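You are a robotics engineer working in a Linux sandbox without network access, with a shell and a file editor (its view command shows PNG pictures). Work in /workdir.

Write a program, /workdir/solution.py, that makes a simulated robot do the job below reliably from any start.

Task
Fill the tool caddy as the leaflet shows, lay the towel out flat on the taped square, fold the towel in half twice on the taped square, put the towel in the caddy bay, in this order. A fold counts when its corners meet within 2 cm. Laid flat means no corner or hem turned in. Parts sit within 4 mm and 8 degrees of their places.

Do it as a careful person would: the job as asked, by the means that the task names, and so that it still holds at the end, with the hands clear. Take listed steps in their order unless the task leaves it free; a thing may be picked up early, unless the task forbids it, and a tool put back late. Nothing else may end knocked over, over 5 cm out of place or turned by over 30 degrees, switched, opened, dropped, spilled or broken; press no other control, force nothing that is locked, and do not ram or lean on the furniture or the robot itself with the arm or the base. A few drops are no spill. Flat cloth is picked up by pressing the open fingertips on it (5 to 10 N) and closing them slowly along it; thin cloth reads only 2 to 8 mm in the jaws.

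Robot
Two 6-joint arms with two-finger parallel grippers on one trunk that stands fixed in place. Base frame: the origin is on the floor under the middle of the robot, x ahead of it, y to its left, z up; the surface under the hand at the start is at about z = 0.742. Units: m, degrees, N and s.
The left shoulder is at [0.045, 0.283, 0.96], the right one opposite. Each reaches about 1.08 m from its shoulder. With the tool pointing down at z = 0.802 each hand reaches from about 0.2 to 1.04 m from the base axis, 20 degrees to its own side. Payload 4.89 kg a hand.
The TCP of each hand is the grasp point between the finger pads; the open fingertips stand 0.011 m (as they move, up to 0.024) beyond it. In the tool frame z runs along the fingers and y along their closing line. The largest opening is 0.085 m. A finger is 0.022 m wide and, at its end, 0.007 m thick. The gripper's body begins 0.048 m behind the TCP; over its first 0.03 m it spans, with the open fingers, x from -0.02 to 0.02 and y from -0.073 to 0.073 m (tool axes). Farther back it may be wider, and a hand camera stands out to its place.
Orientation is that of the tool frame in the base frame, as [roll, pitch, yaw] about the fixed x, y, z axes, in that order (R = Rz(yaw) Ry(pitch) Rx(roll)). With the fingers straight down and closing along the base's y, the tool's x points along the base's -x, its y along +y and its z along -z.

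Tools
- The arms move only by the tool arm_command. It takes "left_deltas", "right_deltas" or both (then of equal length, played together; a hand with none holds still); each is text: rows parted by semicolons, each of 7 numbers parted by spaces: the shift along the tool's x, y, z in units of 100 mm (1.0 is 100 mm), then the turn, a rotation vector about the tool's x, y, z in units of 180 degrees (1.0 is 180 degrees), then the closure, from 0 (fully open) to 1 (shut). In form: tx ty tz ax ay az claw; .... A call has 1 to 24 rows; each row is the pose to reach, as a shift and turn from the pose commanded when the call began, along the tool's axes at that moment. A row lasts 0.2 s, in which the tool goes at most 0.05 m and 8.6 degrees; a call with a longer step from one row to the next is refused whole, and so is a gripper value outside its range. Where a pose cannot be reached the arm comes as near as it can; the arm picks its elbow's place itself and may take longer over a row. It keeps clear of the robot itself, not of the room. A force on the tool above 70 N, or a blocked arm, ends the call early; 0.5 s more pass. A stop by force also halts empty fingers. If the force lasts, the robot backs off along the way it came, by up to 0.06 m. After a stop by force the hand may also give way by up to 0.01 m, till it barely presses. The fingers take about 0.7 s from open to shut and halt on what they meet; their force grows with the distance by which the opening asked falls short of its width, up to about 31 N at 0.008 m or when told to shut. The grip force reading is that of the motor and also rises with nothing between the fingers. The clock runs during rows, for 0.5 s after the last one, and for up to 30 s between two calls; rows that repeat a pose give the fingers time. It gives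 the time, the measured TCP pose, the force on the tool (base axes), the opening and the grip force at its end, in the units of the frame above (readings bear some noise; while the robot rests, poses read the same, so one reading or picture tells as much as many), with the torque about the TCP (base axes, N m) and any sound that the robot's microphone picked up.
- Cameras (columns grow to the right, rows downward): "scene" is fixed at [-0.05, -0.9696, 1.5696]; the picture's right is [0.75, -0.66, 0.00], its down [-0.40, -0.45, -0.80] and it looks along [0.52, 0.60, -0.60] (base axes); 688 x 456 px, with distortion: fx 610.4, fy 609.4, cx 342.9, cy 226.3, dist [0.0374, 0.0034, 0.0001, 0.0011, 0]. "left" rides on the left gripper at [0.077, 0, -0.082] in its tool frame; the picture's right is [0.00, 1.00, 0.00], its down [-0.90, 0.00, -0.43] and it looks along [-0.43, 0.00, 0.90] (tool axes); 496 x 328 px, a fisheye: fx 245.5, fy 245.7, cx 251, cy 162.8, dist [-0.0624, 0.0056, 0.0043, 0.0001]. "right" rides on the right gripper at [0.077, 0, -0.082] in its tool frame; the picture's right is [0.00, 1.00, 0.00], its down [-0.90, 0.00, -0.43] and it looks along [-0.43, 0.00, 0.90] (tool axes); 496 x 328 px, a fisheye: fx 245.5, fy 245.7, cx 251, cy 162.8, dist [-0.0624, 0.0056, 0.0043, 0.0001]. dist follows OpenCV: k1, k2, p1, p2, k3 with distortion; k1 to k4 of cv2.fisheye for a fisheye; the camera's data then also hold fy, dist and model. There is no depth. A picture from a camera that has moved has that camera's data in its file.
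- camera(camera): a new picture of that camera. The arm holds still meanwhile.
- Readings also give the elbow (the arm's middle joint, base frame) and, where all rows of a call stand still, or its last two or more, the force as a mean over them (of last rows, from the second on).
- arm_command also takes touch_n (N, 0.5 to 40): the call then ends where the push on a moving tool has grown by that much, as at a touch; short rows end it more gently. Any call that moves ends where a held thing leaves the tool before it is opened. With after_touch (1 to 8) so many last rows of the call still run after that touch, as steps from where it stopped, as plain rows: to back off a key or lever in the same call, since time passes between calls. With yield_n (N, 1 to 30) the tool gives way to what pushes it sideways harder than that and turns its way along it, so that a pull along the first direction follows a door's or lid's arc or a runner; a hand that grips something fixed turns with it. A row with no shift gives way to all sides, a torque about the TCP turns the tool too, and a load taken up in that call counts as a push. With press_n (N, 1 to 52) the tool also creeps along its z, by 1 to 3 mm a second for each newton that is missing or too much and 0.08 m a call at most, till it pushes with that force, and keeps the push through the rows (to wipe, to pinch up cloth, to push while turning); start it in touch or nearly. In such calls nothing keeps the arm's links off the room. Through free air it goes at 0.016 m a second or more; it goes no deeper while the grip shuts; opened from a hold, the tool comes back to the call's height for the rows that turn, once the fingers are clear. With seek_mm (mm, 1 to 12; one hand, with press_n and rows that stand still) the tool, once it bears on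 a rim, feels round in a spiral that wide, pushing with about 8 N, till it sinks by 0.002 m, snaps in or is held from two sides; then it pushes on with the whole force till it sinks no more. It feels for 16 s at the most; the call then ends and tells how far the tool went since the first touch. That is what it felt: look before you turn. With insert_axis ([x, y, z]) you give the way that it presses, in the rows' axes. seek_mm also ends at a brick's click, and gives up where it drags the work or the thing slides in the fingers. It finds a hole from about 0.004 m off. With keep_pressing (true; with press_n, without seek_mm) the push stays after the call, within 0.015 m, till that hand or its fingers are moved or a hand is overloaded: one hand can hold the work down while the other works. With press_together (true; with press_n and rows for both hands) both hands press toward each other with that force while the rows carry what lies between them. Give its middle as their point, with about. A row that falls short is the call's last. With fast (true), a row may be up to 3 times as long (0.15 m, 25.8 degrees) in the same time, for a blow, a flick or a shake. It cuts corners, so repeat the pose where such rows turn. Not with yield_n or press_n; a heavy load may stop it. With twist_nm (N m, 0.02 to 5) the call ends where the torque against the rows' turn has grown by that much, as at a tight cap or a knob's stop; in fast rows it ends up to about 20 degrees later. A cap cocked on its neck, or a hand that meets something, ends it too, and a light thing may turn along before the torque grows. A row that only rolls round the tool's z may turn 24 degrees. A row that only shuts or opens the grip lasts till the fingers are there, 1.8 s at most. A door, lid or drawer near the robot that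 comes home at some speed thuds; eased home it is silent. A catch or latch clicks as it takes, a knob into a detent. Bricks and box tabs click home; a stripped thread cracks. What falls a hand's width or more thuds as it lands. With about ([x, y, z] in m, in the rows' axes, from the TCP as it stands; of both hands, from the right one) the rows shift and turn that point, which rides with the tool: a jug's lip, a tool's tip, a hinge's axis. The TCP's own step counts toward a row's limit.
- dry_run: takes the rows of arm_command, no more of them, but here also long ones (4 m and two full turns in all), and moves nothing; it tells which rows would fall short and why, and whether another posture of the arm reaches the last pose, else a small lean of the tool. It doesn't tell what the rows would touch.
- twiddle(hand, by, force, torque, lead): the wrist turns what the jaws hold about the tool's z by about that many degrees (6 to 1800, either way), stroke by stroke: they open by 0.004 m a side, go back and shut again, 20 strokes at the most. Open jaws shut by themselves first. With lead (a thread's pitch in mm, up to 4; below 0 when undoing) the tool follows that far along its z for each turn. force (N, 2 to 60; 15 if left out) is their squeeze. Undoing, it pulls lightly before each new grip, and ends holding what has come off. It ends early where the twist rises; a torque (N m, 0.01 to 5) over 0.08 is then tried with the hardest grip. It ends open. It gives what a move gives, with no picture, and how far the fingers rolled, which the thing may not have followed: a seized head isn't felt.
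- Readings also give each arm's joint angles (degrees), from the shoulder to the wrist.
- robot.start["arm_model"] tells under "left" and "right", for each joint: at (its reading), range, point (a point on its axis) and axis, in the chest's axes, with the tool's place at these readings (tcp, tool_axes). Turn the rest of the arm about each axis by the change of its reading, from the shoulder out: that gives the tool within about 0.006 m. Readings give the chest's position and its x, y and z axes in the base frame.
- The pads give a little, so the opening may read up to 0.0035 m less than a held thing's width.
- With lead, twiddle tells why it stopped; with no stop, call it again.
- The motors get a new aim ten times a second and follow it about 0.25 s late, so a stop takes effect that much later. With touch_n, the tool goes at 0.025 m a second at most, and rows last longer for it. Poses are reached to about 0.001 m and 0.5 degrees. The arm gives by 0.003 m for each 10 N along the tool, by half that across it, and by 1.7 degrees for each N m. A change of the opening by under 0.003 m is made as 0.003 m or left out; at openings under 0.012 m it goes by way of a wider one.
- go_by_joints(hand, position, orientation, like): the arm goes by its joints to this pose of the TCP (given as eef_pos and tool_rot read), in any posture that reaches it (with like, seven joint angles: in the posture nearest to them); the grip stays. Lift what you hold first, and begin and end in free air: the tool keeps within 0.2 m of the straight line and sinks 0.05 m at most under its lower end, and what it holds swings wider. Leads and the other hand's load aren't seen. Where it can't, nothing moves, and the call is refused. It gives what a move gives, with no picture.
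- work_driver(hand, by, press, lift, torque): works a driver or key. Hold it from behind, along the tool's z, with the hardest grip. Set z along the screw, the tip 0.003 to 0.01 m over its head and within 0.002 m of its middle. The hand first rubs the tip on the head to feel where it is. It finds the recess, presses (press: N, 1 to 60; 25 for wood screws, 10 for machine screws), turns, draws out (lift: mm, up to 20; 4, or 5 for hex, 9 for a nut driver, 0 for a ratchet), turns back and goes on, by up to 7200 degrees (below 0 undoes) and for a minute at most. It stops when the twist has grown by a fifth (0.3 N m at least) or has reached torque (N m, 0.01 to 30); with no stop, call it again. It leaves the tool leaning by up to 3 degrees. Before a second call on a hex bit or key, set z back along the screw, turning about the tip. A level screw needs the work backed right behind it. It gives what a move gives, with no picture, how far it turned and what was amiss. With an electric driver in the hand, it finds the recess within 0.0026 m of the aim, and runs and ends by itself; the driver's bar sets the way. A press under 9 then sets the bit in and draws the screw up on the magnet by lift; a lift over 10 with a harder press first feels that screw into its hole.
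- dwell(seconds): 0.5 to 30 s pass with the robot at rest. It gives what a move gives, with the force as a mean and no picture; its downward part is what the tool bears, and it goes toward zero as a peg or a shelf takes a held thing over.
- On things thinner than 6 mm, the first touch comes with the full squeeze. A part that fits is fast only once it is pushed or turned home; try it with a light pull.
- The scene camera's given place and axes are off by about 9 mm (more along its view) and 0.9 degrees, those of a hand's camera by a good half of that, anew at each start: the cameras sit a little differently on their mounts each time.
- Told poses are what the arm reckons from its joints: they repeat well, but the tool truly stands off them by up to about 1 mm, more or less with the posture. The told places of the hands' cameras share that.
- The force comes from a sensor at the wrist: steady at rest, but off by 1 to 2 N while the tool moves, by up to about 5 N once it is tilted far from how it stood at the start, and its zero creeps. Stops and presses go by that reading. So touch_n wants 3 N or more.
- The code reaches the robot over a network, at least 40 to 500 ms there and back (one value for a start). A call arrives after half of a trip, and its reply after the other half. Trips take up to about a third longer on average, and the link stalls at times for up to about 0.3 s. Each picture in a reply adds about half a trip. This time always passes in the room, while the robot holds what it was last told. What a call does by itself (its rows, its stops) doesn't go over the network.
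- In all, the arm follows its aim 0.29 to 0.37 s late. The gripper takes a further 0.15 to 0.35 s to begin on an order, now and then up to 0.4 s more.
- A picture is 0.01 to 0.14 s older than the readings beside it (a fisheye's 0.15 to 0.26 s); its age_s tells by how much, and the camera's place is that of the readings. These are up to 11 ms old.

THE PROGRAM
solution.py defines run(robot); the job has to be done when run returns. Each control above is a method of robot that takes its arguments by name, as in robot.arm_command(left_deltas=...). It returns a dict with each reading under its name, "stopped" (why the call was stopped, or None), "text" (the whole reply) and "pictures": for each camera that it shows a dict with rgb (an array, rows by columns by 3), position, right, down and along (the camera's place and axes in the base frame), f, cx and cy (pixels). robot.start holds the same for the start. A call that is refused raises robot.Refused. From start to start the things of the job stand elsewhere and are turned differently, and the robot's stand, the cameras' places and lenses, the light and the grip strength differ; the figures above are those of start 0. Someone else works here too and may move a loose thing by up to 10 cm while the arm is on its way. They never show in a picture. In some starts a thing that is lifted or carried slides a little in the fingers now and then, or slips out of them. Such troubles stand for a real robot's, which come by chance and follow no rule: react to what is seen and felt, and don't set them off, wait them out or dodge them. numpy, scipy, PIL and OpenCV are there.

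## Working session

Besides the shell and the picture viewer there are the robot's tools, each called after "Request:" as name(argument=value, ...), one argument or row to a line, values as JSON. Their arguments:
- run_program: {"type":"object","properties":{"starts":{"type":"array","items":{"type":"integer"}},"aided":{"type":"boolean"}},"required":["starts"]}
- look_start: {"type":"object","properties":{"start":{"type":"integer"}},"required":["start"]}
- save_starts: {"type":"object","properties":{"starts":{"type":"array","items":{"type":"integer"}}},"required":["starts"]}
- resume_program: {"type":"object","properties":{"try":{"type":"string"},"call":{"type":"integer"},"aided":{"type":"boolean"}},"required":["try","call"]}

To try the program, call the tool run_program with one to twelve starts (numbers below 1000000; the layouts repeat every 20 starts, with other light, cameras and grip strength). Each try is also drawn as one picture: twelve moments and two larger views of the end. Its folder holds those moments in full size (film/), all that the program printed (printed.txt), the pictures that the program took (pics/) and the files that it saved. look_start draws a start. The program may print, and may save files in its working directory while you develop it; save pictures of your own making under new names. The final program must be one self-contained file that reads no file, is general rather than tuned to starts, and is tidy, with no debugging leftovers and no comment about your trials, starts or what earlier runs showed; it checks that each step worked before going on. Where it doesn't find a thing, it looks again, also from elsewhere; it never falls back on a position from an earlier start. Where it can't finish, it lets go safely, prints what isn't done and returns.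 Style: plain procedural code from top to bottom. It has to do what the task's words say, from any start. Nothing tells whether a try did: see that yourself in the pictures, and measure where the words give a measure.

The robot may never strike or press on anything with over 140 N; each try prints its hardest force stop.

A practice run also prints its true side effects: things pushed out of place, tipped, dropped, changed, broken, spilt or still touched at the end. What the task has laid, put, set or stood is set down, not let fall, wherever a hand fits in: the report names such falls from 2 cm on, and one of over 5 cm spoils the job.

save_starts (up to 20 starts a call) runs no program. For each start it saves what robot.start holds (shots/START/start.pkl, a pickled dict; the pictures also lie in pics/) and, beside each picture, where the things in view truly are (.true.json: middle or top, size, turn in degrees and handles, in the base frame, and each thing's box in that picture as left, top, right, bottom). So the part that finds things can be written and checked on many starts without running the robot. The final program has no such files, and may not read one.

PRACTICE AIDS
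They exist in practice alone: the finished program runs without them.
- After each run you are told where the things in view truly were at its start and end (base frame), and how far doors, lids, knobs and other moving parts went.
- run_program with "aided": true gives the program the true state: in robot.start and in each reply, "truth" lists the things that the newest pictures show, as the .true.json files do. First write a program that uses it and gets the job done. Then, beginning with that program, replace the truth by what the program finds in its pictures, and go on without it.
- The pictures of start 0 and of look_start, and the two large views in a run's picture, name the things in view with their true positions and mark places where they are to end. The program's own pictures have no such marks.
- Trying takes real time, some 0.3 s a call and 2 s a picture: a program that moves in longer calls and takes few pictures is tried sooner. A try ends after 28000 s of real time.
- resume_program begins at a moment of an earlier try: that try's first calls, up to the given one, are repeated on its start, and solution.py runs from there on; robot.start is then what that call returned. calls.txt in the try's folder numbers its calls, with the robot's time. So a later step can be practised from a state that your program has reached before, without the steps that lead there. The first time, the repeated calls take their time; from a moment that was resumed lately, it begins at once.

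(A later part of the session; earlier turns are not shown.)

```bash
cd /workdir && sed -n 1,420p prog.py
```

```text
"""Fills the tool caddy, lays the towel flat, folds it twice and puts it in the caddy's bay."""
from types import SimpleNamespace

import cv2
import numpy as np
from scipy.ndimage import gaussian_filter1d, map_coordinates
from scipy.optimize import least_squares
from scipy.spatial.transform import Rotation

# Lengths are in metres and angles in degrees. The place of a thing on the table is (x, y, yaw).
X, Y, Z = np.eye(3)
HANDS = ("left", "right")
TABLE = 0.742
OPEN = 0.085
CAMERA = np.array([0.077, 0.0, -0.082])      # in the tool frame
TABLE_COLOUR = np.array([0.51, 0.685, 0.60])  # where white is (1, 1, 1)

# The caddy's frame lies in the middle of its block; the bay is at -x and the holes run along y.
BLOCK_TOP = 0.770
BLOCK_SIZE = (0.074, 0.244)
CADDY_MIDDLE, CADDY_SIZE = -0.115, (0.310, 0.250)
BAY_MIDDLE, BAY_SIZE, BAY_FLOOR = -0.152, (0.228, 0.242), 0.746
# The tray's frame lies in its middle; the parts stand along x.
TRAY_SIZE, TRAY_RIM, TRAY_FLOOR = (0.300, 0.085), 0.7545, 0.746
BOWL_RADIUS = 0.0238                          # inside the rim of the mortar and of the sieve
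CARRY_HEIGHT = 0.865                          # of a carried part's foot: over the tallest standing part

# In the leaflet's order. stand: x on the tray; hole, bore, floor: y, radius and bottom of its hole;
# grip: the TCP's height over its foot; width: what the jaws read; turn: the hand's yaw on the tray;
# colour: of a tall part's shaft (the two bowls have none).
PARTS = [SimpleNamespace(**dict(zip("name colour height stand hole bore floor grip width turn".split(), row))) for row in (
    ("mortar", None, 0.030, -0.113, 0.0894, 0.0247, 0.760, 0.036, 0.058, 0),
    ("sieve", None, 0.028, -0.040, 0.0218, 0.0228, 0.762, 0.037, 0.050, 0),
    ("pestle", "white", 0.074, 0.018, -0.0304, 0.0108, 0.748, 0.064, 0.014, 0),
    ("brush", "red", 0.102, 0.069, -0.0693, 0.0067, 0.748, 0.064, 0.012, 0),
    ("spatula", "yellow", 0.112, 0.120, -0.1053, 0.0045, 0.748, 0.069, 0.008, 90))]


class Unfinished(Exception):
    """A step could not be done."""


# ---------------------------------------------------------------- geometry

def unit(v):
    return np.asarray(v, float) / np.linalg.norm(v)


def heading(yaw):
    return np.array([np.cos(np.radians(yaw)), np.sin(np.radians(yaw)), 0.0])


def bearing(v):
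    return np.degrees(np.arctan2(v[1], v[0]))


def nearest(angle, to, period=360):
    return (angle - to + period / 2) % period - period / 2 + to


def level(p, z):
    return np.array([p[0], p[1], z])


def placed(place, points):
    """Points given in the frame of a thing on the table, in the base frame."""
    return Rotation.from_euler("z", place[2], degrees=True).apply(points) + level(place, 0.0)


def relative(place, points):
    """Points in the base frame, in the frame of a thing on the table."""
    return Rotation.from_euler("z", -place[2], degrees=True).apply(points - level(place, 0.0))


def down(yaw, pitch=0.0):
    """Fingers down and closing across the heading yaw, the camera behind them; pitch tips them ahead."""
    return Rotation.from_euler("ZY", [yaw, 180 - pitch], degrees=True)


def finger_length(gap):
    """How far the fingertips stand beyond the TCP."""
    return np.interp(gap, [0, 0.02, 0.035, 0.05, 0.06, 0.07, 0.085],
                     [0.024, 0.0238, 0.023, 0.0215, 0.0195, 0.017, 0.012])


def arm_stretch(hand, p, turn):
    """How far the wrist is from the shoulder, in the plane of the arm."""
    side = 1 if hand == "left" else -1
    axis = turn.apply(Z)
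    wrist = p - 0.242 * axis - [0.06, 0.42 * side, 0.96]
    azimuth = bearing(wrist) + side * np.degrees(np.arcsin(min(1.0, 0.134 / np.hypot(*wrist[:2]))))
    normal = heading(azimuth + 90)
    wrist = wrist - 0.1 * unit(np.cross(axis, normal))
    return np.linalg.norm(wrist - normal * (wrist @ normal))


def leaned(hand, p, turn, limit=0.80):
    """The orientation turn, leaned away from the shoulder as far as it takes to reach p."""
    axis = unit(np.cross(p - [0.06, 0.42 if hand == "left" else -0.42, 0], Z))
    for angle in range(0, 60, 2):
        lean = Rotation.from_rotvec(axis * angle, degrees=True) * turn
        if arm_stretch(hand, p, lean) < limit:
            break
    return lean


# ---------------------------------------------------------------- moving

def pose(bot, hand):
    return (np.array(bot.reading[hand + "_eef_pos"]),
            Rotation.from_euler("xyz", bot.reading[hand + "_tool_rot"], degrees=True))


def gap(bot, hand):
    return bot.reading[hand + "_finger_gap"]


def plan_rows(bot, ways, step, rows):
    """Cuts the ways of one or both hands into rows that pass their waypoints at the same moments."""
    paths = {hand: [(*pose(bot, hand), bot.opening[hand])] for hand in ways}
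    for k in range(max(map(len, ways.values()))):
        legs, count = {}, rows
        for hand, way in ways.items():
            start = paths[hand][-1]
            given = (*way[min(k, len(way) - 1)], None, None, None)
            p, turn, opening = (old if new is None else new for old, new in zip(start, given))
            legs[hand] = start, p - start[0], (start[1].inv() * turn).as_rotvec(), opening - start[2]
            count = max(count, np.linalg.norm(legs[hand][1]) / step, np.degrees(np.linalg.norm(legs[hand][2])) / 8)
        count = int(np.ceil(count))
        for hand, ((p, turn, opening), shift, spin, widen) in legs.items():
            paths[hand] += [(p + f * shift, turn * Rotation.from_rotvec(f * spin), opening + f * widen)
                            for f in np.arange(1, count + 1) / count]
    return paths


def move(bot, ways, step=0.045, rows=1, hold=0, **options):
    """Moves the hands through waypoints (TCP place, orientation, opening; None or left out keeps it).

    Returns False where a touch, a force or the arm's reach cut the move short.
    """
    paths = {hand: path + path[-1:] * hold for hand, path in plan_rows(bot, ways, step, rows).items()}
    for first in range(0, len(paths[next(iter(ways))]) - 1, 24):
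        deltas = {}
        for hand, path in paths.items():
            origin, back = path[first][0], path[first][1].inv()
            lines = []
            for p, turn, opening in path[first + 1:first + 25]:
                row = [*back.apply(p - origin) * 10, *(back * turn).as_rotvec() / np.pi, np.clip(1 - opening / OPEN, 0, 1)]
                lines.append(" ".join("%.5f" % v for v in row))
                bot.opening[hand] = opening
            deltas[hand + "_deltas"] = ";".join(lines)
        bot.reading = bot.robot.arm_command(**deltas, **options)
        if bot.reading["stopped"] or "out of reach" in bot.reading["text"]:
            return False
    return True


def travel(bot, ways, **how):
    """A move through free air, which has to arrive."""
    if not move(bot, ways, **how):
        ends = {hand: path[-1][0] for hand, path in plan_rows(bot, ways, 1.0, 1).items()}
        if bot.reading["stopped"] or any(np.linalg.norm(pose(bot, h)[0] - ends[h]) > 0.02 for h in ways):
            raise Unfinished("an arm was stopped on its way")


def hop(bot, hand, p, turn, opening=None, height=0.90):
    """Goes to a pose, staying over height on the way."""
    here, held = pose(bot, hand)
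    way = [(p, turn, opening)]
    if p[2] < height:
        way.insert(0, (level(p, height), leaned(hand, level(p, height), turn), opening))
    if here[2] < height - 0.002:
        way.insert(0, (level(here, height), leaned(hand, level(here, height), held)))
    travel(bot, {hand: way})


# ---------------------------------------------------------------- seeing

def project(pic, points):
    """Pixel coordinates (column, row) of points in the base frame."""
    q = (points - pic.position) @ pic.axes.T
    r = np.hypot(q[..., 0], q[..., 1]) + 1e-12
    angle = np.arctan2(r, q[..., 2])
    scale = angle * np.polyval([*pic.dist[::-1], 1.0], np.minimum(angle, 1.4) ** 2) / r
    return pic.centre + pic.focal * scale[..., None] * q[..., :2]


def sample(pic, image, points):
    uv = project(pic, points)
    return map_coordinates(image, [uv[..., 1], uv[..., 0]], order=1, output=float)


def remounted(pic, error):
    """The picture with its camera shifted (error[:3]) and turned (error[3:], radians) in its own axes."""
    position, axes = pic.told
    return SimpleNamespace(**{**vars(pic), "position": position + error[:3] @ axes,
                              "axes": Rotation.from_rotvec(error[3:]).as_matrix().T @ axes})


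def white_balance(rgb):
    """The gains that give the green table top its known colour."""
    pixels = rgb.reshape(-1, 3)
    pixels = pixels[(pixels[:, 1] > 35) & (pixels[:, 1] > pixels[:, 2]) & (pixels[:, 1] < 240)]
    greenness = np.log(pixels[:, 1] / (pixels[:, 0] + 1))
    return TABLE_COLOUR / np.median(pixels[greenness > np.percentile(greenness, 92) - 0.08], axis=0)


def ramp(v, low, high):
    return np.clip((v - low) / (high - low), 0, 1)


def describe(raw, error, gain, tcp, turn, opening):
    """A hand camera's picture as maps of its colours, and of where the fingers leave the view free."""
    told = np.array(raw["position"]), np.array([raw["right"], raw["down"], raw["along"]])
    pic = remounted(SimpleNamespace(told=told, dist=list(raw["dist"]), centre=np.array([raw["cx"], raw["cy"]]),
                                    focal=np.array([raw["f"], raw["fy"]])), error)
    pic.rgb = (raw["rgb"] * gain).astype(np.float32)
    red, green, blue = np.log(cv2.GaussianBlur(pic.rgb, (0, 0), 0.7) + 0.03).transpose(2, 0, 1)
    pic.light = pic.rgb.mean(axis=2)
    lit = ramp(pic.light, 0.15, 0.25)
    pic.blue = ramp(blue - green, 0.15, 0.35) * ramp(pic.light, 0.05, 0.12)
    pic.green = ramp(green - red, 0.10, 0.20) * ramp(blue - green, 0.15, 0.0) * lit
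    pic.yellow = ramp(green - blue, 0.35, 0.7) * lit
    pic.brass = cv2.dilate(ramp(green - blue, 0.25, 0.4) * (1 - pic.green) * lit, np.ones((7, 7)))
    pic.red = ramp(red - green, 0.3, 0.6) * (1 - pic.yellow) * lit
    pic.white = ramp(pic.light, 0.35, 0.55) * (1 - pic.green) * (1 - pic.blue) * (1 - pic.yellow) * (1 - pic.red)

    free = cv2.morphologyEx((raw["rgb"].max(axis=2) > 12).astype(np.uint8), cv2.MORPH_CLOSE, np.ones((41, 41)))
    free = cv2.erode(free, np.ones((7, 7)), borderValue=0)
    for side in (-1, 1):
        for x, ys, zs in ((0.012, (-0.002, 0.014), (-0.03, finger_length(opening))),
                          (0.020, (-0.009, 0.034), (-0.07, finger_length(opening) - 0.040))):
            box = [[a, side * (opening / 2 + b), c] for a in (-x, 0, x) for b in ys for c in zs]
            cv2.fillConvexPoly(free, cv2.convexHull(project(pic, tcp + turn.apply(box)).astype(np.int32)), 0)
    pic.free = free.astype(np.float32)
    return pic


def look(bot, hand):
    raw = bot.robot.camera(camera=hand)["pictures"][hand]
    if hand not in bot.gain:
        bot.gain[hand] = white_balance(raw["rgb"].astype(float))
    return describe(raw, bot.mount[hand], bot.gain[hand], *pose(bot, hand), gap(bot, hand))


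def look_from(bot, hand, eye, yaw, pitch=0.0, opening=None):
    """Takes the camera to the point eye and takes a picture."""
    turn = down(yaw, pitch)
    turn = leaned(hand, eye - turn.apply(CAMERA), turn)
    hop(bot, hand, eye - turn.apply(CAMERA), turn, opening)
    return look(bot, hand)


def grid(place, size, cell, z):
    """Points on a level rectangle about a place; the first index runs along its x."""
    xs, ys = (cell * np.arange(-int(s / 2 / cell), int(s / 2 / cell) + 1) for s in size)
    x, y = np.meshgrid(xs, ys, indexing="ij")
    return level(place, z) + x[..., None] * heading(place[2]) + y[..., None] * heading(place[2] + 90)


def within(points, middle, size):
    return (abs(points[..., 0] - middle[0]) < size[0] / 2) & (abs(points[..., 1] - middle[1]) < size[1] / 2)


def match(pic, pattern, around, span, yaws, z, cell):
    """The place within span of around where a pattern fits best, and its score (1 at best).

    pattern(points) gives (colour, region, weight) triples for points in the thing's own frame.
    """
    extent = 0.0
    probe = grid((0, 0, 0), (1.0, 1.0), 0.01, 0.0)
    for _, region, _ in pattern(probe):
        extent = max(extent, 2 * np.linalg.norm(probe[region], axis=1).max() + 0.02)
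    ground = grid((*around[:2], 0), (2 * span + extent,) * 2, cell, z)
    free = sample(pic, pic.free, ground).astype(np.float32)
    maps = {colour: sample(pic, getattr(pic, colour), ground).astype(np.float32) * free for colour, _, _ in pattern(probe)}
    best = (-np.inf, None)
    for yaw in yaws:
        own, score = grid((0, 0, -yaw), (extent, extent), cell, 0.0), 0.0
        for colour, region, weight in pattern(own):
            kernel = (region / region.sum()).astype(np.float32)
            seen = cv2.matchTemplate(free, kernel, cv2.TM_CCORR)
            score += weight * 1.1 * cv2.matchTemplate(maps[colour], kernel, cv2.TM_CCORR) / (seen + 0.1)
        i, j = np.unravel_index(score.argmax(), score.shape)
        if score[i, j] > best[0]:
            best = (score[i, j], np.array([*ground[i + len(own) // 2, j + len(own) // 2, :2], yaw]))
    return best[1], best[0]


def circle(radius, z, count=48):
    normals = np.array([heading(a) for a in np.arange(count) * 360 / count])
    return normals * radius + z * Z, normals


def rectangle(size, z, spacing=0.004, corner=0.01):
    points, normals = [], []
    for axis, other in ((0, 1), (1, 0)):
        along = np.arange(corner - size[other] / 2, size[other] / 2 - corner, spacing)
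        for side in (-1, 1):
            normal = side * np.eye(3)[axis]
            points += [normal * size[axis] / 2 + t * np.eye(3)[other] + z * Z for t in along]
            normals += [normal] * len(along)
    return np.array(points), np.array(normals)


def fit_outline(pic, image, outline, place, reaches):
    """Snaps an outline (points, normals) onto the edges where the image rises along the normals.

    Gives the place, how far the outline had to swell, the edge points seen and which of them agree.
    """
    place, swell = np.array(place, float), 0.0
    for reach in reaches:
        normals = placed((0, 0, place[2]), outline[1])
        points = placed(place, outline[0]) + swell * normals
        steps = np.linspace(-reach, reach, 41)
        lines = points[:, None] + steps[:, None] * normals[:, None]
        pixel = np.linalg.norm(points.mean(axis=0) - pic.position) / pic.focal[0]
        rise = gaussian_filter1d(sample(pic, image, lines), 0.6 * pixel * 20 / reach, axis=1, order=1, mode="nearest")
        offsets, strength = steps[rise.argmax(axis=1)], np.maximum(rise.max(axis=1), 0)
        strength *= sample(pic, pic.free, lines).min(axis=1) > 0.5
        weight = np.sqrt(np.minimum(strength / (np.percentile(strength, 70) + 1e-9), 1.0))
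        basis = np.c_[normals[:, :2], np.cross(points - level(place, 0), normals)[:, 2], np.ones(len(points))]
        change = least_squares(lambda v: np.r_[weight * (basis @ v - offsets) / (0.5 * pixel), v / [0.01, 0.01, 0.1, 0.002]],
                               np.zeros(4), loss="cauchy", x_scale=0.001).x
        place += [change[0], change[1], np.degrees(change[2])]
        swell += change[3]
    agree = (abs(basis @ change - offsets) < pixel) & (weight > 0.35)
    return SimpleNamespace(place=place, swell=swell, seen=points + offsets[:, None] * normals, agree=agree)


def fit_mount(sightings, place):
    """How the camera sits on its mount, from edges of one thing seen in several pictures.

    Each sighting is (picture, points seen, the same points and their normals in the thing's frame).
    """
    rays = [(seen - pic.position) @ pic.axes.T for pic, seen, _, _ in sightings]

    def misfit(v):
        errors = [v[:6] / [0.003, 0.003, 0.006, 0.006, 0.006, 0.006]]
        for ray, (pic, _, points, normals) in zip(rays, sightings):
            pic = remounted(pic, v[:6])
            direction = ray @ pic.axes
            hits = pic.position + direction * ((points[:, 2] - pic.position[2]) / direction[:, 2])[:, None]
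            off = np.sum((hits - placed(v[6:], points)) * placed((0, 0, v[8]), normals), axis=1)
            errors.append(off * pic.focal[0] / np.linalg.norm(ray, axis=1))
        return np.concatenate(errors)

    fit = least_squares(misfit, np.r_[np.zeros(6), place], loss="soft_l1", f_scale=0.7, x_scale="jac")
    return fit.x[:6], fit.x[6:], np.median(abs(fit.fun[6:]))


# ---------------------------------------------------------------- the caddy and the tray

def caddy_pattern(points):
    block, bay = within(points, (0, 0), BLOCK_SIZE), within(points, (BAY_MIDDLE, 0), BAY_SIZE)
    by_block = within(points, (0, 0), np.add(BLOCK_SIZE, 0.03)) & ~block
    around = within(points, (CADDY_MIDDLE, 0), np.add(CADDY_SIZE, 0.03)) & ~within(points, (CADDY_MIDDLE, 0), CADDY_SIZE)
    taken = within(points, (0, 0), (0.024, 0.23)) | within(points, (0, 0.058), (0.056, 0.128))
    return [("blue", block & ~taken, 0.5), ("blue", by_block, -0.5), ("white", bay, 0.2), ("green", block | bay, -1.0),
            ("green", around, 0.3)]


def tray_pattern(points):
    tray = within(points, (0, 0), TRAY_SIZE)
    around = within(points, (0, 0), np.add(TRAY_SIZE, 0.03)) & ~tray
    return [("white", tray, 0.5), ("green", tray, -1.0), ("green", around, 0.5), ("white", around, -0.3)]


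def find_caddy(pic, known=None):
    """The caddy's place, close to where it is known to have been or else anywhere on the table; or None."""
    if known is None:
        known = match(pic, caddy_pattern, (0.58, -0.2), 0.33, range(-180, 180, 6), BLOCK_TOP, 0.005)[0]
    place, score = match(pic, caddy_pattern, known, 0.04, known[2] + np.arange(-6, 6.1), BLOCK_TOP, 0.002)
    return place if score > 0.55 and abs(place - known)[:2].max() < 0.035 else None


def find_hole(pic, caddy, part):
    """The middle of the part's hole, or None where it is filled or hidden."""
    spots = grid((*placed(caddy, part.hole * Y)[:2], caddy[2]), (0.02, 0.02), 0.001, BLOCK_TOP).reshape(-1, 1, 3)
    points, normals = circle(part.bore, 0.0)
    outside, inside = (sample(pic, pic.light * pic.blue, spots + points + side * normals) for side in (0.0015, -0.0015))
    spot = spots[np.log((outside + 0.05) / (inside + 0.05)).clip(-0.3, 0.3).mean(axis=1).argmax(), 0]
    rim = fit_outline(pic, pic.light, circle(part.bore, BLOCK_TOP), level(spot, 0), (0.003, 0.002))
    empty = sample(pic, pic.white + pic.yellow + pic.red, spot + points * 0.6).mean() < 0.1
    return level(rim.place, BLOCK_TOP) if empty and rim.agree.mean() > 0.6 and abs(rim.swell) < 0.002 else None


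def sight_holes(pic, caddy):
    """The holes that a picture shows, as a sighting for fit_mount."""
    found = [(find_hole(pic, caddy, part), [0, part.hole, BLOCK_TOP]) for part in PARTS]
    found = np.array([pair for pair in found if pair[0] is not None]).reshape(-1, 2, 3).repeat(2, axis=0)
    return pic, found[:, 0], found[:, 1], np.tile([X, Y], (len(found) // 2, 1))


def find_tray(pic, known=None):
    """The tray's place, close to where it is known to have been or else anywhere on the table; or None."""
    if known is None:
        place, score = match(pic, tray_pattern, (0.55, -0.35), 0.3, range(-90, 90, 5), TRAY_RIM, 0.005)
    else:
        place, score = match(pic, tray_pattern, known, 0.03, known[2] + np.arange(-9, 10, 3), TRAY_RIM, 0.004)
    rim = fit_outline(pic, -pic.rgb[..., 0], rectangle(TRAY_SIZE, TRAY_RIM), place, (0.01, 0.005, 0.003))
    ends = rim.agree[abs(rectangle(TRAY_SIZE, TRAY_RIM)[1][:, 0]) > 0]
    return rim.place if score > 0.6 and rim.agree.mean() > 0.3 and ends.mean() > 0.2 else None


def find_bowl(pic, part, around, span, foot):
    """The foot of the mortar or the sieve, standing upright at the height foot; or None."""
    z = foot + part.height
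    points, normals = circle(BOWL_RADIUS, 0.0, 32)
    bare = (1 - pic.green) * (1 - pic.blue) * pic.free
    spots = grid(level(around, 0), (2 * span, 2 * span), 0.0015, z).reshape(-1, 1, 3)
    spots = spots[sample(pic, bare * (pic.light < 0.75), spots + 0.7 * points[::4]).mean(axis=1) > 0.7]
    rim, inside = (sample(pic, pic.light, spots + points + side * normals) for side in (0.0012, -0.003))
    score = np.log((rim + 0.05) / (inside + 0.05)).clip(-0.2, 0.2).mean(axis=1) / 0.2
    score *= (sample(pic, pic.brass, spots + points).mean(axis=1) > 0.3) == (part.name == "sieve")
    if not (score > 0.7).any():
        return None
    fit = fit_outline(pic, pic.light, circle(BOWL_RADIUS, z), level(spots[score.argmax(), 0], 0), (0.003, 0.002))
    return level(fit.place, foot) if fit.agree.mean() > 0.5 else None
```

```bash
cd /workdir && sed -n 420,613p prog.py; cat solution.py; cat dev/wrap.py dev/ed.py dev/off.py dev/show.py
```

```text
def is_seated(pic, caddy, part):
    """Whether the picture shows the part upright in its hole."""
    foot = placed(caddy, [0, part.hole, part.floor])
    if part.colour is None:
        seen = find_bowl(pic, part, foot, 0.015, part.floor)
        return seen is not None and np.linalg.norm(seen - foot) < 0.007
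    shafts = grid(level(foot, 0), (0.014, 0.014), 0.001, foot[2]).reshape(-1, 1, 3) + np.outer(np.arange(0.028, 0.056, 0.002), Z)
    return sample(pic, getattr(pic, part.colour), shafts).mean(axis=1).max() > 0.5


def search(bot, find, what):
    """Looks over the right half of the table from one point after another until find sees its thing."""
    for x, y, yaw in ((0.58, -0.24, 0), (0.56, -0.40, 0), (0.62, -0.12, 0), (0.45, -0.3, 0), (0.55, -0.45, 60)):
        place = find(look_from(bot, "right", np.array([x, y, 1.2]), yaw, -12))
        if place is not None:
            return place
    raise Unfinished("the %s was not found" % what)


def placing_yaw(caddy):
    """The hand's yaw over the block: jaws across the row, camera on the side of the holes still empty."""
    return nearest(caddy[2] + 90, 45)


def calibrate_right(bot):
    """Finds the caddy and, from its holes seen from all sides, how the right camera sits."""
    for _ in range(3):
        bot.caddy = search(bot, find_caddy, "caddy")
        sightings = []
        for shift, z, turn in ((0.05, 0.98, -90), (0, 0.895, -135), (0, 0.895, -85), (0, 0.895, -35),
                               (0, 0.895, 15), (-0.04, 0.96, 0)):
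            hop(bot, "right", placed(bot.caddy, [0, shift, z]), down(placing_yaw(bot.caddy) + turn), OPEN, 0.89)
            pic = look(bot, "right")
            caddy = find_caddy(pic, bot.caddy)
            if caddy is None:
                break
            sightings.append(sight_holes(pic, caddy))
        sightings = [s for s in sightings if len(s[1]) >= 6]
        if len(sightings) >= 5:
            mount, caddy, misfit = fit_mount(sightings, bot.caddy)
            if misfit < 0.5:
                bot.mount["right"], bot.caddy = mount, caddy
                return
    raise Unfinished("the caddy's holes could not be measured")


def locate_part(bot, part):
    """Looks at a part from close above. Gives its foot and the yaw to grip it with."""
    foot = placed(bot.tray, [part.stand, 0, TRAY_FLOOR])
    for _ in range(6):
        yaw = bot.tray[2] + part.turn
        pic = look_from(bot, "right", level(foot, 0.975) - 0.02 * heading(yaw), yaw, 0, OPEN)
        if part.colour is None:
            seen = find_bowl(pic, part, foot, 0.12, foot[2])
            if seen is None:
                seen = search(bot, lambda view: find_bowl(view, part, foot, 0.25, TRAY_FLOOR), part.name)
            raised = (within(relative(bot.tray, seen), (0, 0), TRAY_SIZE)
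                      or within(relative(bot.caddy, seen), (BAY_MIDDLE, 0), BAY_SIZE))
            seen[2] = TRAY_FLOOR if raised else TABLE
        else:
            tray = find_tray(pic, bot.tray)
            bot.tray = search(bot, find_tray, "tray") if tray is None else tray
            seen = placed(bot.tray, [part.stand, 0, TRAY_FLOOR])
        if np.linalg.norm(seen - foot) < 0.012 and seen[2] == foot[2] and pose(bot, "right")[0][2] < 0.95:
            return seen, bot.tray[2] + part.turn
        foot = seen
    raise Unfinished("the %s was not found" % part.name)


def holds(bot, part):
    return bot.opening["right"] == 0 and abs(gap(bot, "right") - part.width) < 0.004


def carry_part(bot, part, way, **how):
    """Moves the right hand with a part in it. False if the part has slipped out."""
    arrived = move(bot, {"right": way}, **how)
    if not arrived and holds(bot, part) and "left the tool" not in str(bot.reading["stopped"]):
        raise Unfinished("the hand with the %s was stopped on its way" % part.name)
    return arrived and holds(bot, part)


def let_go_of_part(bot, part):
    move(bot, {"right": [(None, None, part.width + 0.016)]})
    travel(bot, {"right": [(level(pose(bot, "right")[0], max(0.90, pose(bot, "right")[0][2])),)]}, step=0.03)


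def pick_part(bot, part):
    """Lifts a part clear of the others. Gives where its foot is in the tool frame, or None if it isn't held."""
    foot, yaw = locate_part(bot, part)
    grip = foot + part.grip * Z
    hop(bot, "right", foot + (part.height + 0.03) * Z, down(yaw), min(OPEN, part.width + 0.03), 0.893)
    if move(bot, {"right": [(grip, down(yaw))]}, touch_n=6):
        move(bot, {"right": [(grip, down(yaw), part.width + 0.008)]})
        move(bot, {"right": [(None, None, 0.0)]})
    tcp, turn = pose(bot, "right")
    if (holds(bot, part) and carry_part(bot, part, [(tcp + 0.03 * Z,)], step=0.01)
            and carry_part(bot, part, [(level(tcp, CARRY_HEIGHT + part.grip),)], step=0.03)):
        return turn.inv().apply(foot - tcp) * [1, 0, 1]
    let_go_of_part(bot, part)
    return None


def locate_hole(bot, part):
    """Looks at the part's hole from close above, past the part in the jaws. None if that has slipped out."""
    for back in (0.015, 0.0, 0.03, 0.015):
        turn = down(placing_yaw(bot.caddy))
        tcp = placed(bot.caddy, [0, part.hole, CARRY_HEIGHT + part.grip]) - turn.apply((CAMERA[0] - back) * X)
        if not carry_part(bot, part, [(tcp, turn)]):
            return None
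        pic = look(bot, "right")
        caddy = find_caddy(pic, bot.caddy)
        bot.caddy = search(bot, find_caddy, "caddy") if caddy is None else caddy
        hole = None if caddy is None else find_hole(pic, caddy, part)
        if hole is not None:
            return hole
    raise Unfinished("the hole for the %s was not found" % part.name)


def insert_part(bot, part, foot):
    """Lowers the held part to the bottom of its hole, feeling for the hole if it meets the rim."""
    def depth():
        return BLOCK_TOP - pose(bot, "right")[0][2] + foot[2]

    for _ in range(4):
        hole = locate_hole(bot, part)
        turn = down(placing_yaw(bot.caddy))
        at_rim = None if hole is None else hole - turn.apply(foot)
        if hole is None or not carry_part(bot, part, [(level(at_rim, CARRY_HEIGHT + part.grip), turn),
                                                      (at_rim + 0.022 * Z,)], step=0.03):
            return False
        if move(bot, {"right": [(at_rim + 0.003 * Z, turn)]}, touch_n=4):
            move(bot, {"right": [(at_rim + (part.floor - BLOCK_TOP - 0.005) * Z, turn)]}, step=0.002, touch_n=4)
        if depth() < BLOCK_TOP - part.floor - 0.002:
            move(bot, {"right": [()]}, rows=10, press_n=5)
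        if depth() < 0.005:
            move(bot, {"right": [()]}, rows=3, press_n=8, seek_mm=4)
        if depth() > 0.005:
            return True
        if not carry_part(bot, part, [(level(pose(bot, "right")[0], CARRY_HEIGHT + part.grip),)], step=0.02):
            return False
    raise Unfinished("the %s would not go into its hole" % part.name)


def square_blade(bot, part):
    """Pinches the seated spatula's flat blade, which turns it along the row."""
    tcp, turn = pose(bot, "right")
    move(bot, {"right": [(None, None, 0.022)]})
    travel(bot, {"right": [(tcp + (part.height - part.grip + 0.006) * Z, turn)]}, step=0.02)
    move(bot, {"right": [(None, None, 0.0)]}, rows=8, hold=3)


def check_seat(bot, part):
    for back in (0.06, 0.04, 0.08):
        yaw = placing_yaw(bot.caddy)
        pic = look_from(bot, "right", placed(bot.caddy, [0, part.hole, 0.98]) - back * heading(yaw), yaw, 0, OPEN)
        caddy = find_caddy(pic, bot.caddy)
        bot.caddy = search(bot, find_caddy, "caddy") if caddy is None else caddy
        if is_seated(pic, bot.caddy, part):
            return True
    return False


def seat_part(bot, part):
    for _ in range(5):
        foot = pick_part(bot, part)
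        if foot is None:
            continue
        inserted = insert_part(bot, part, foot)
        if inserted and part.name == "spatula":
            square_blade(bot, part)
        let_go_of_part(bot, part)
        if inserted and check_seat(bot, part):
            return
    raise Unfinished("the %s could not be put in its place" % part.name)


def fill_caddy(bot):
    calibrate_right(bot)
    bot.tray = search(bot, find_tray, "tray")
    for part in PARTS:
        seat_part(bot, part)


def start(robot):
    return SimpleNamespace(robot=robot, reading=robot.start, gain={}, opening={hand: OPEN for hand in HANDS},
                           mount={hand: np.zeros(6) for hand in HANDS})


def run(robot):
    bot = start(robot)
    hop(bot, "left", np.array([0.45, 0.45, 1.05]), down(0))
    fill_caddy(bot)
import sys; sys.path.insert(0,'/workdir/dev')
from wrap import *
watch('find_caddy','find_tray','find_bowl','locate_hole','fit_mount','pick_part')
def run(robot):
    bot=begin(robot)
    P.hop(bot,'left',np.array([0.45,0.45,1.05]),P.down(0))
    guarded(P.fill_caddy,bot)
"""dev harness: logs calls, saves pictures with truth."""
import sys, pickle, time, builtins, traceback, os, shutil, inspect
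sys.path.insert(0,'/workdir')
import numpy as np
import prog as P
D={'n':0,'calls':0,'t0':time.time(),'truth':{},'bot':None}
def log(*a):
    with open('log.txt','a') as f: builtins.print(*a,file=f)
def res(*a):
    with open('res.txt','a') as f: builtins.print(*a,file=f)
    log('##',*a)
SKIP=('move','travel','hop','look','look_from','arm_command','camera','where','f','<lambda>','<module>','wrapped','carry_part')
def where():
    fr=sys._getframe(1)
    while fr and (fr.f_code.co_name in SKIP or fr.f_code.co_filename.endswith('wrap.py')): fr=fr.f_back
    part=fr.f_locals.get('part') if fr else None
    return (fr.f_code.co_name if fr else '?')+('-'+part.name if hasattr(part,'name') else '')
def short(v):
    if isinstance(v,np.ndarray): return str(np.round(v,4).tolist()).replace(' ','') if v.size<13 else 'arr%s'%(v.shape,)
    if isinstance(v,(tuple,list)): return '('+','.join(short(x) for x in v[:8])+')'
    if isinstance(v,(float,np.floating)): return '%.4f'%v
    if isinstance(v,dict): return v.get('name') or '{'+','.join('%s:%s'%(k,short(x)) for k,x in v.items())+'}'
    if hasattr(v,'__dict__'): return 'ns'
    return str(v)[:60]
class Proxy:
    def __init__(s,robot): s.r=robot; s.start=robot.start; s.Refused=robot.Refused; s.note(robot.start)
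    def note(s,r):
        for t in r.get('truth') or []: D['truth'][t['name']]=t
    def arm_command(s,**kw):
        r=s.r.arm_command(**kw); D['calls']+=1
        hs=[h for h in P.HANDS if h+'_deltas' in kw]
        extra=[l[:170] for l in r['text'].split('\n') if l and not l.startswith(('clock','left_','right_','chest','left joints','right joints'))]
        log('%3d %6.1f %4.0f %-18s'%(D['calls'],r['clock'],time.time()-D['t0'],where()),' | '.join('%s %s F%s gap %.4f g%.0f'%(h[0],r[h+'_eef_pos'],r[h+'_ft_force'],r[h+'_finger_gap'],r[h+'_grasp_force']) for h in hs).replace(', ',','),{k:v for k,v in kw.items() if 'deltas' not in k} or '',extra or '')
        return r
    def dwell(s,**kw): D['calls']+=1; return s.r.dwell(**kw)
    def dry_run(s,**kw): D['calls']+=1; return s.r.dry_run(**kw)
    def go_by_joints(s,**kw): D['calls']+=1; return s.r.go_by_joints(**kw)
    def camera(s,camera):
        r=s.r.camera(camera=camera); D['calls']+=1; D['n']+=1; s.note(r); bot=D['bot']; tag=D.pop('tag',None) or where()
        d=dict(pic=r['pictures'][camera],truth=r.get('truth'),r={k:v for k,v in bot.reading.items() if k not in('pictures','truth','arm_model')},tag=tag,cam=camera)
        if camera in bot.gain: d.update(gain=bot.gain[camera],mount=bot.mount[camera])
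        pickle.dump(d,open('p%03d_%s_%s.pkl'%(D['n'],camera,tag),'wb'))
        log('%3d   pic %d %s %s'%(D['calls'],D['n'],camera,tag))
        return r
def watch(*names):
    for name in names:
        def make(fn,name):
            def wrapped(*a,**k):
                v=fn(*a,**k); log('      %s(%s) -> %s'%(name,','.join(x.name for x in a if hasattr(x,'name')),short(v))); return v
            return wrapped
        setattr(P,name,make(getattr(P,name),name))
def begin(robot):
    shutil.copy('/workdir/prog.py','prog_used.py')
    D['bot']=bot=P.start(Proxy(robot)); return bot
def truth(name): return D['truth'].get(name)
def guarded(fn,*a):
    try: fn(*a); return True
    except Exception as e:
        log(traceback.format_exc()); res('FAILED',repr(e)[:200]); return False
def ticket(tag):
    for k in range(100):
        try: os.close(os.open(f'/tmp/ticket_{tag}_{k}',os.O_CREAT|os.O_EXCL)); return k
        except FileExistsError: pass
"""tiny editing helpers: from ed import *; rep(a,b); between(a,b,new); save()"""
S={'s':open('/workdir/prog.py').read()}
def rep(a,b):
    assert a in S['s'],a
    S['s']=S['s'].replace(a,b)
def between(a,b,new):
    s=S['s']; i=s.index(a); j=s.index(b,i+1) if b else len(s); S['s']=s[:i]+new+s[j:]
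def save():
    compile(S['s'],'prog.py','exec'); open('/workdir/prog.py','w').write(S['s'])
import sys; sys.path.insert(0,'/workdir'); sys.path.insert(0,'/workdir/dev')
import prog as P, numpy as np, cv2, time, glob, pickle
from vis0 import load,T,N,top,virt
from mont import mont
from scipy.spatial.transform import Rotation as Rot
def desc(d,mount=None,gain=None):
    h=d['cam']; r=d['r']
    if gain is None: gain=d.get('gain'); gain=P.white_balance(d['pic']['rgb'].astype(float)) if gain is None else gain
    if mount is None: mount=d.get('mount',np.zeros(6))
    return P.describe(d['pic'],mount,gain,np.array(r[h+'_eef_pos']),Rot.from_euler('xyz',r[h+'_tool_rot'],degrees=True),r[h+'_finger_gap'])
def true_caddy(d):
    t=T(d,'tool caddy'); a=t['yaw']+90; return np.r_[(np.array(t['centre'])+0.115*P.heading(a))[:2],a]
def true_tray(d):
    t=T(d,'white drying tray'); return np.r_[t['centre'][:2],t['yaw']+90]
def err(a,b): return None if a is None else '[%.1f %.1f %.1f]'%(1000*(a[0]-b[0]),1000*(a[1]-b[1]),P.nearest(a[2]-b[2],0) if len(a)>2 and len(b)>2 else 0)
def classes(p):
    im=p.white[...,None]*[220,220,220]+p.blue[...,None]*[255,0,0]+p.green[...,None]*[0,160,0]+p.yellow[...,None]*[0,255,255]+p.red[...,None]*[0,0,255]
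    return (im.clip(0,255)*(0.4+0.6*p.free[...,None])).astype(np.uint8)
def shown(p): return ((p.rgb[...,::-1]*200).clip(0,255)*(0.5+0.5*p.free[...,None])+(1-p.free[...,None])*[60,0,60]).clip(0,255).astype(np.uint8)
import sys; sys.path.insert(0,'/workdir/dev')
from vis0 import *; from mont import mont
# show.py out half cols run:tag ...
out=sys.argv[1]; half=float(sys.argv[2]); cols=int(sys.argv[3]); ims=[]
for a in sys.argv[4:]:
    run,tag=a.split(':')
    for d in load(run,tag):
        t=T(d,'towel'); C=np.array(t['own_corners']); c=t['centre']
        res=half/190
        im=top(d['pic'],c,half,res,z=TABLE+0.005)
        p=d['pic']
        for i,q in enumerate(C):
            g=p['position']+(q-p['position'])*(TABLE+0.005-p['position'][2])/(q[2]-p['position'][2])
            uv=(int((half-(g[1]-c[1]))/res),int((half-(g[0]-c[0]))/res)); cv2.circle(im,uv,2,(255,0,0),-1); cv2.putText(im,str(i),(uv[0]+3,uv[1]+12),0,0.4,(255,0,0),1)
        cv2.putText(im,a,(3,12),0,0.4,(0,0,0),1); ims.append(im)
mont(ims,out,cols,1)
```

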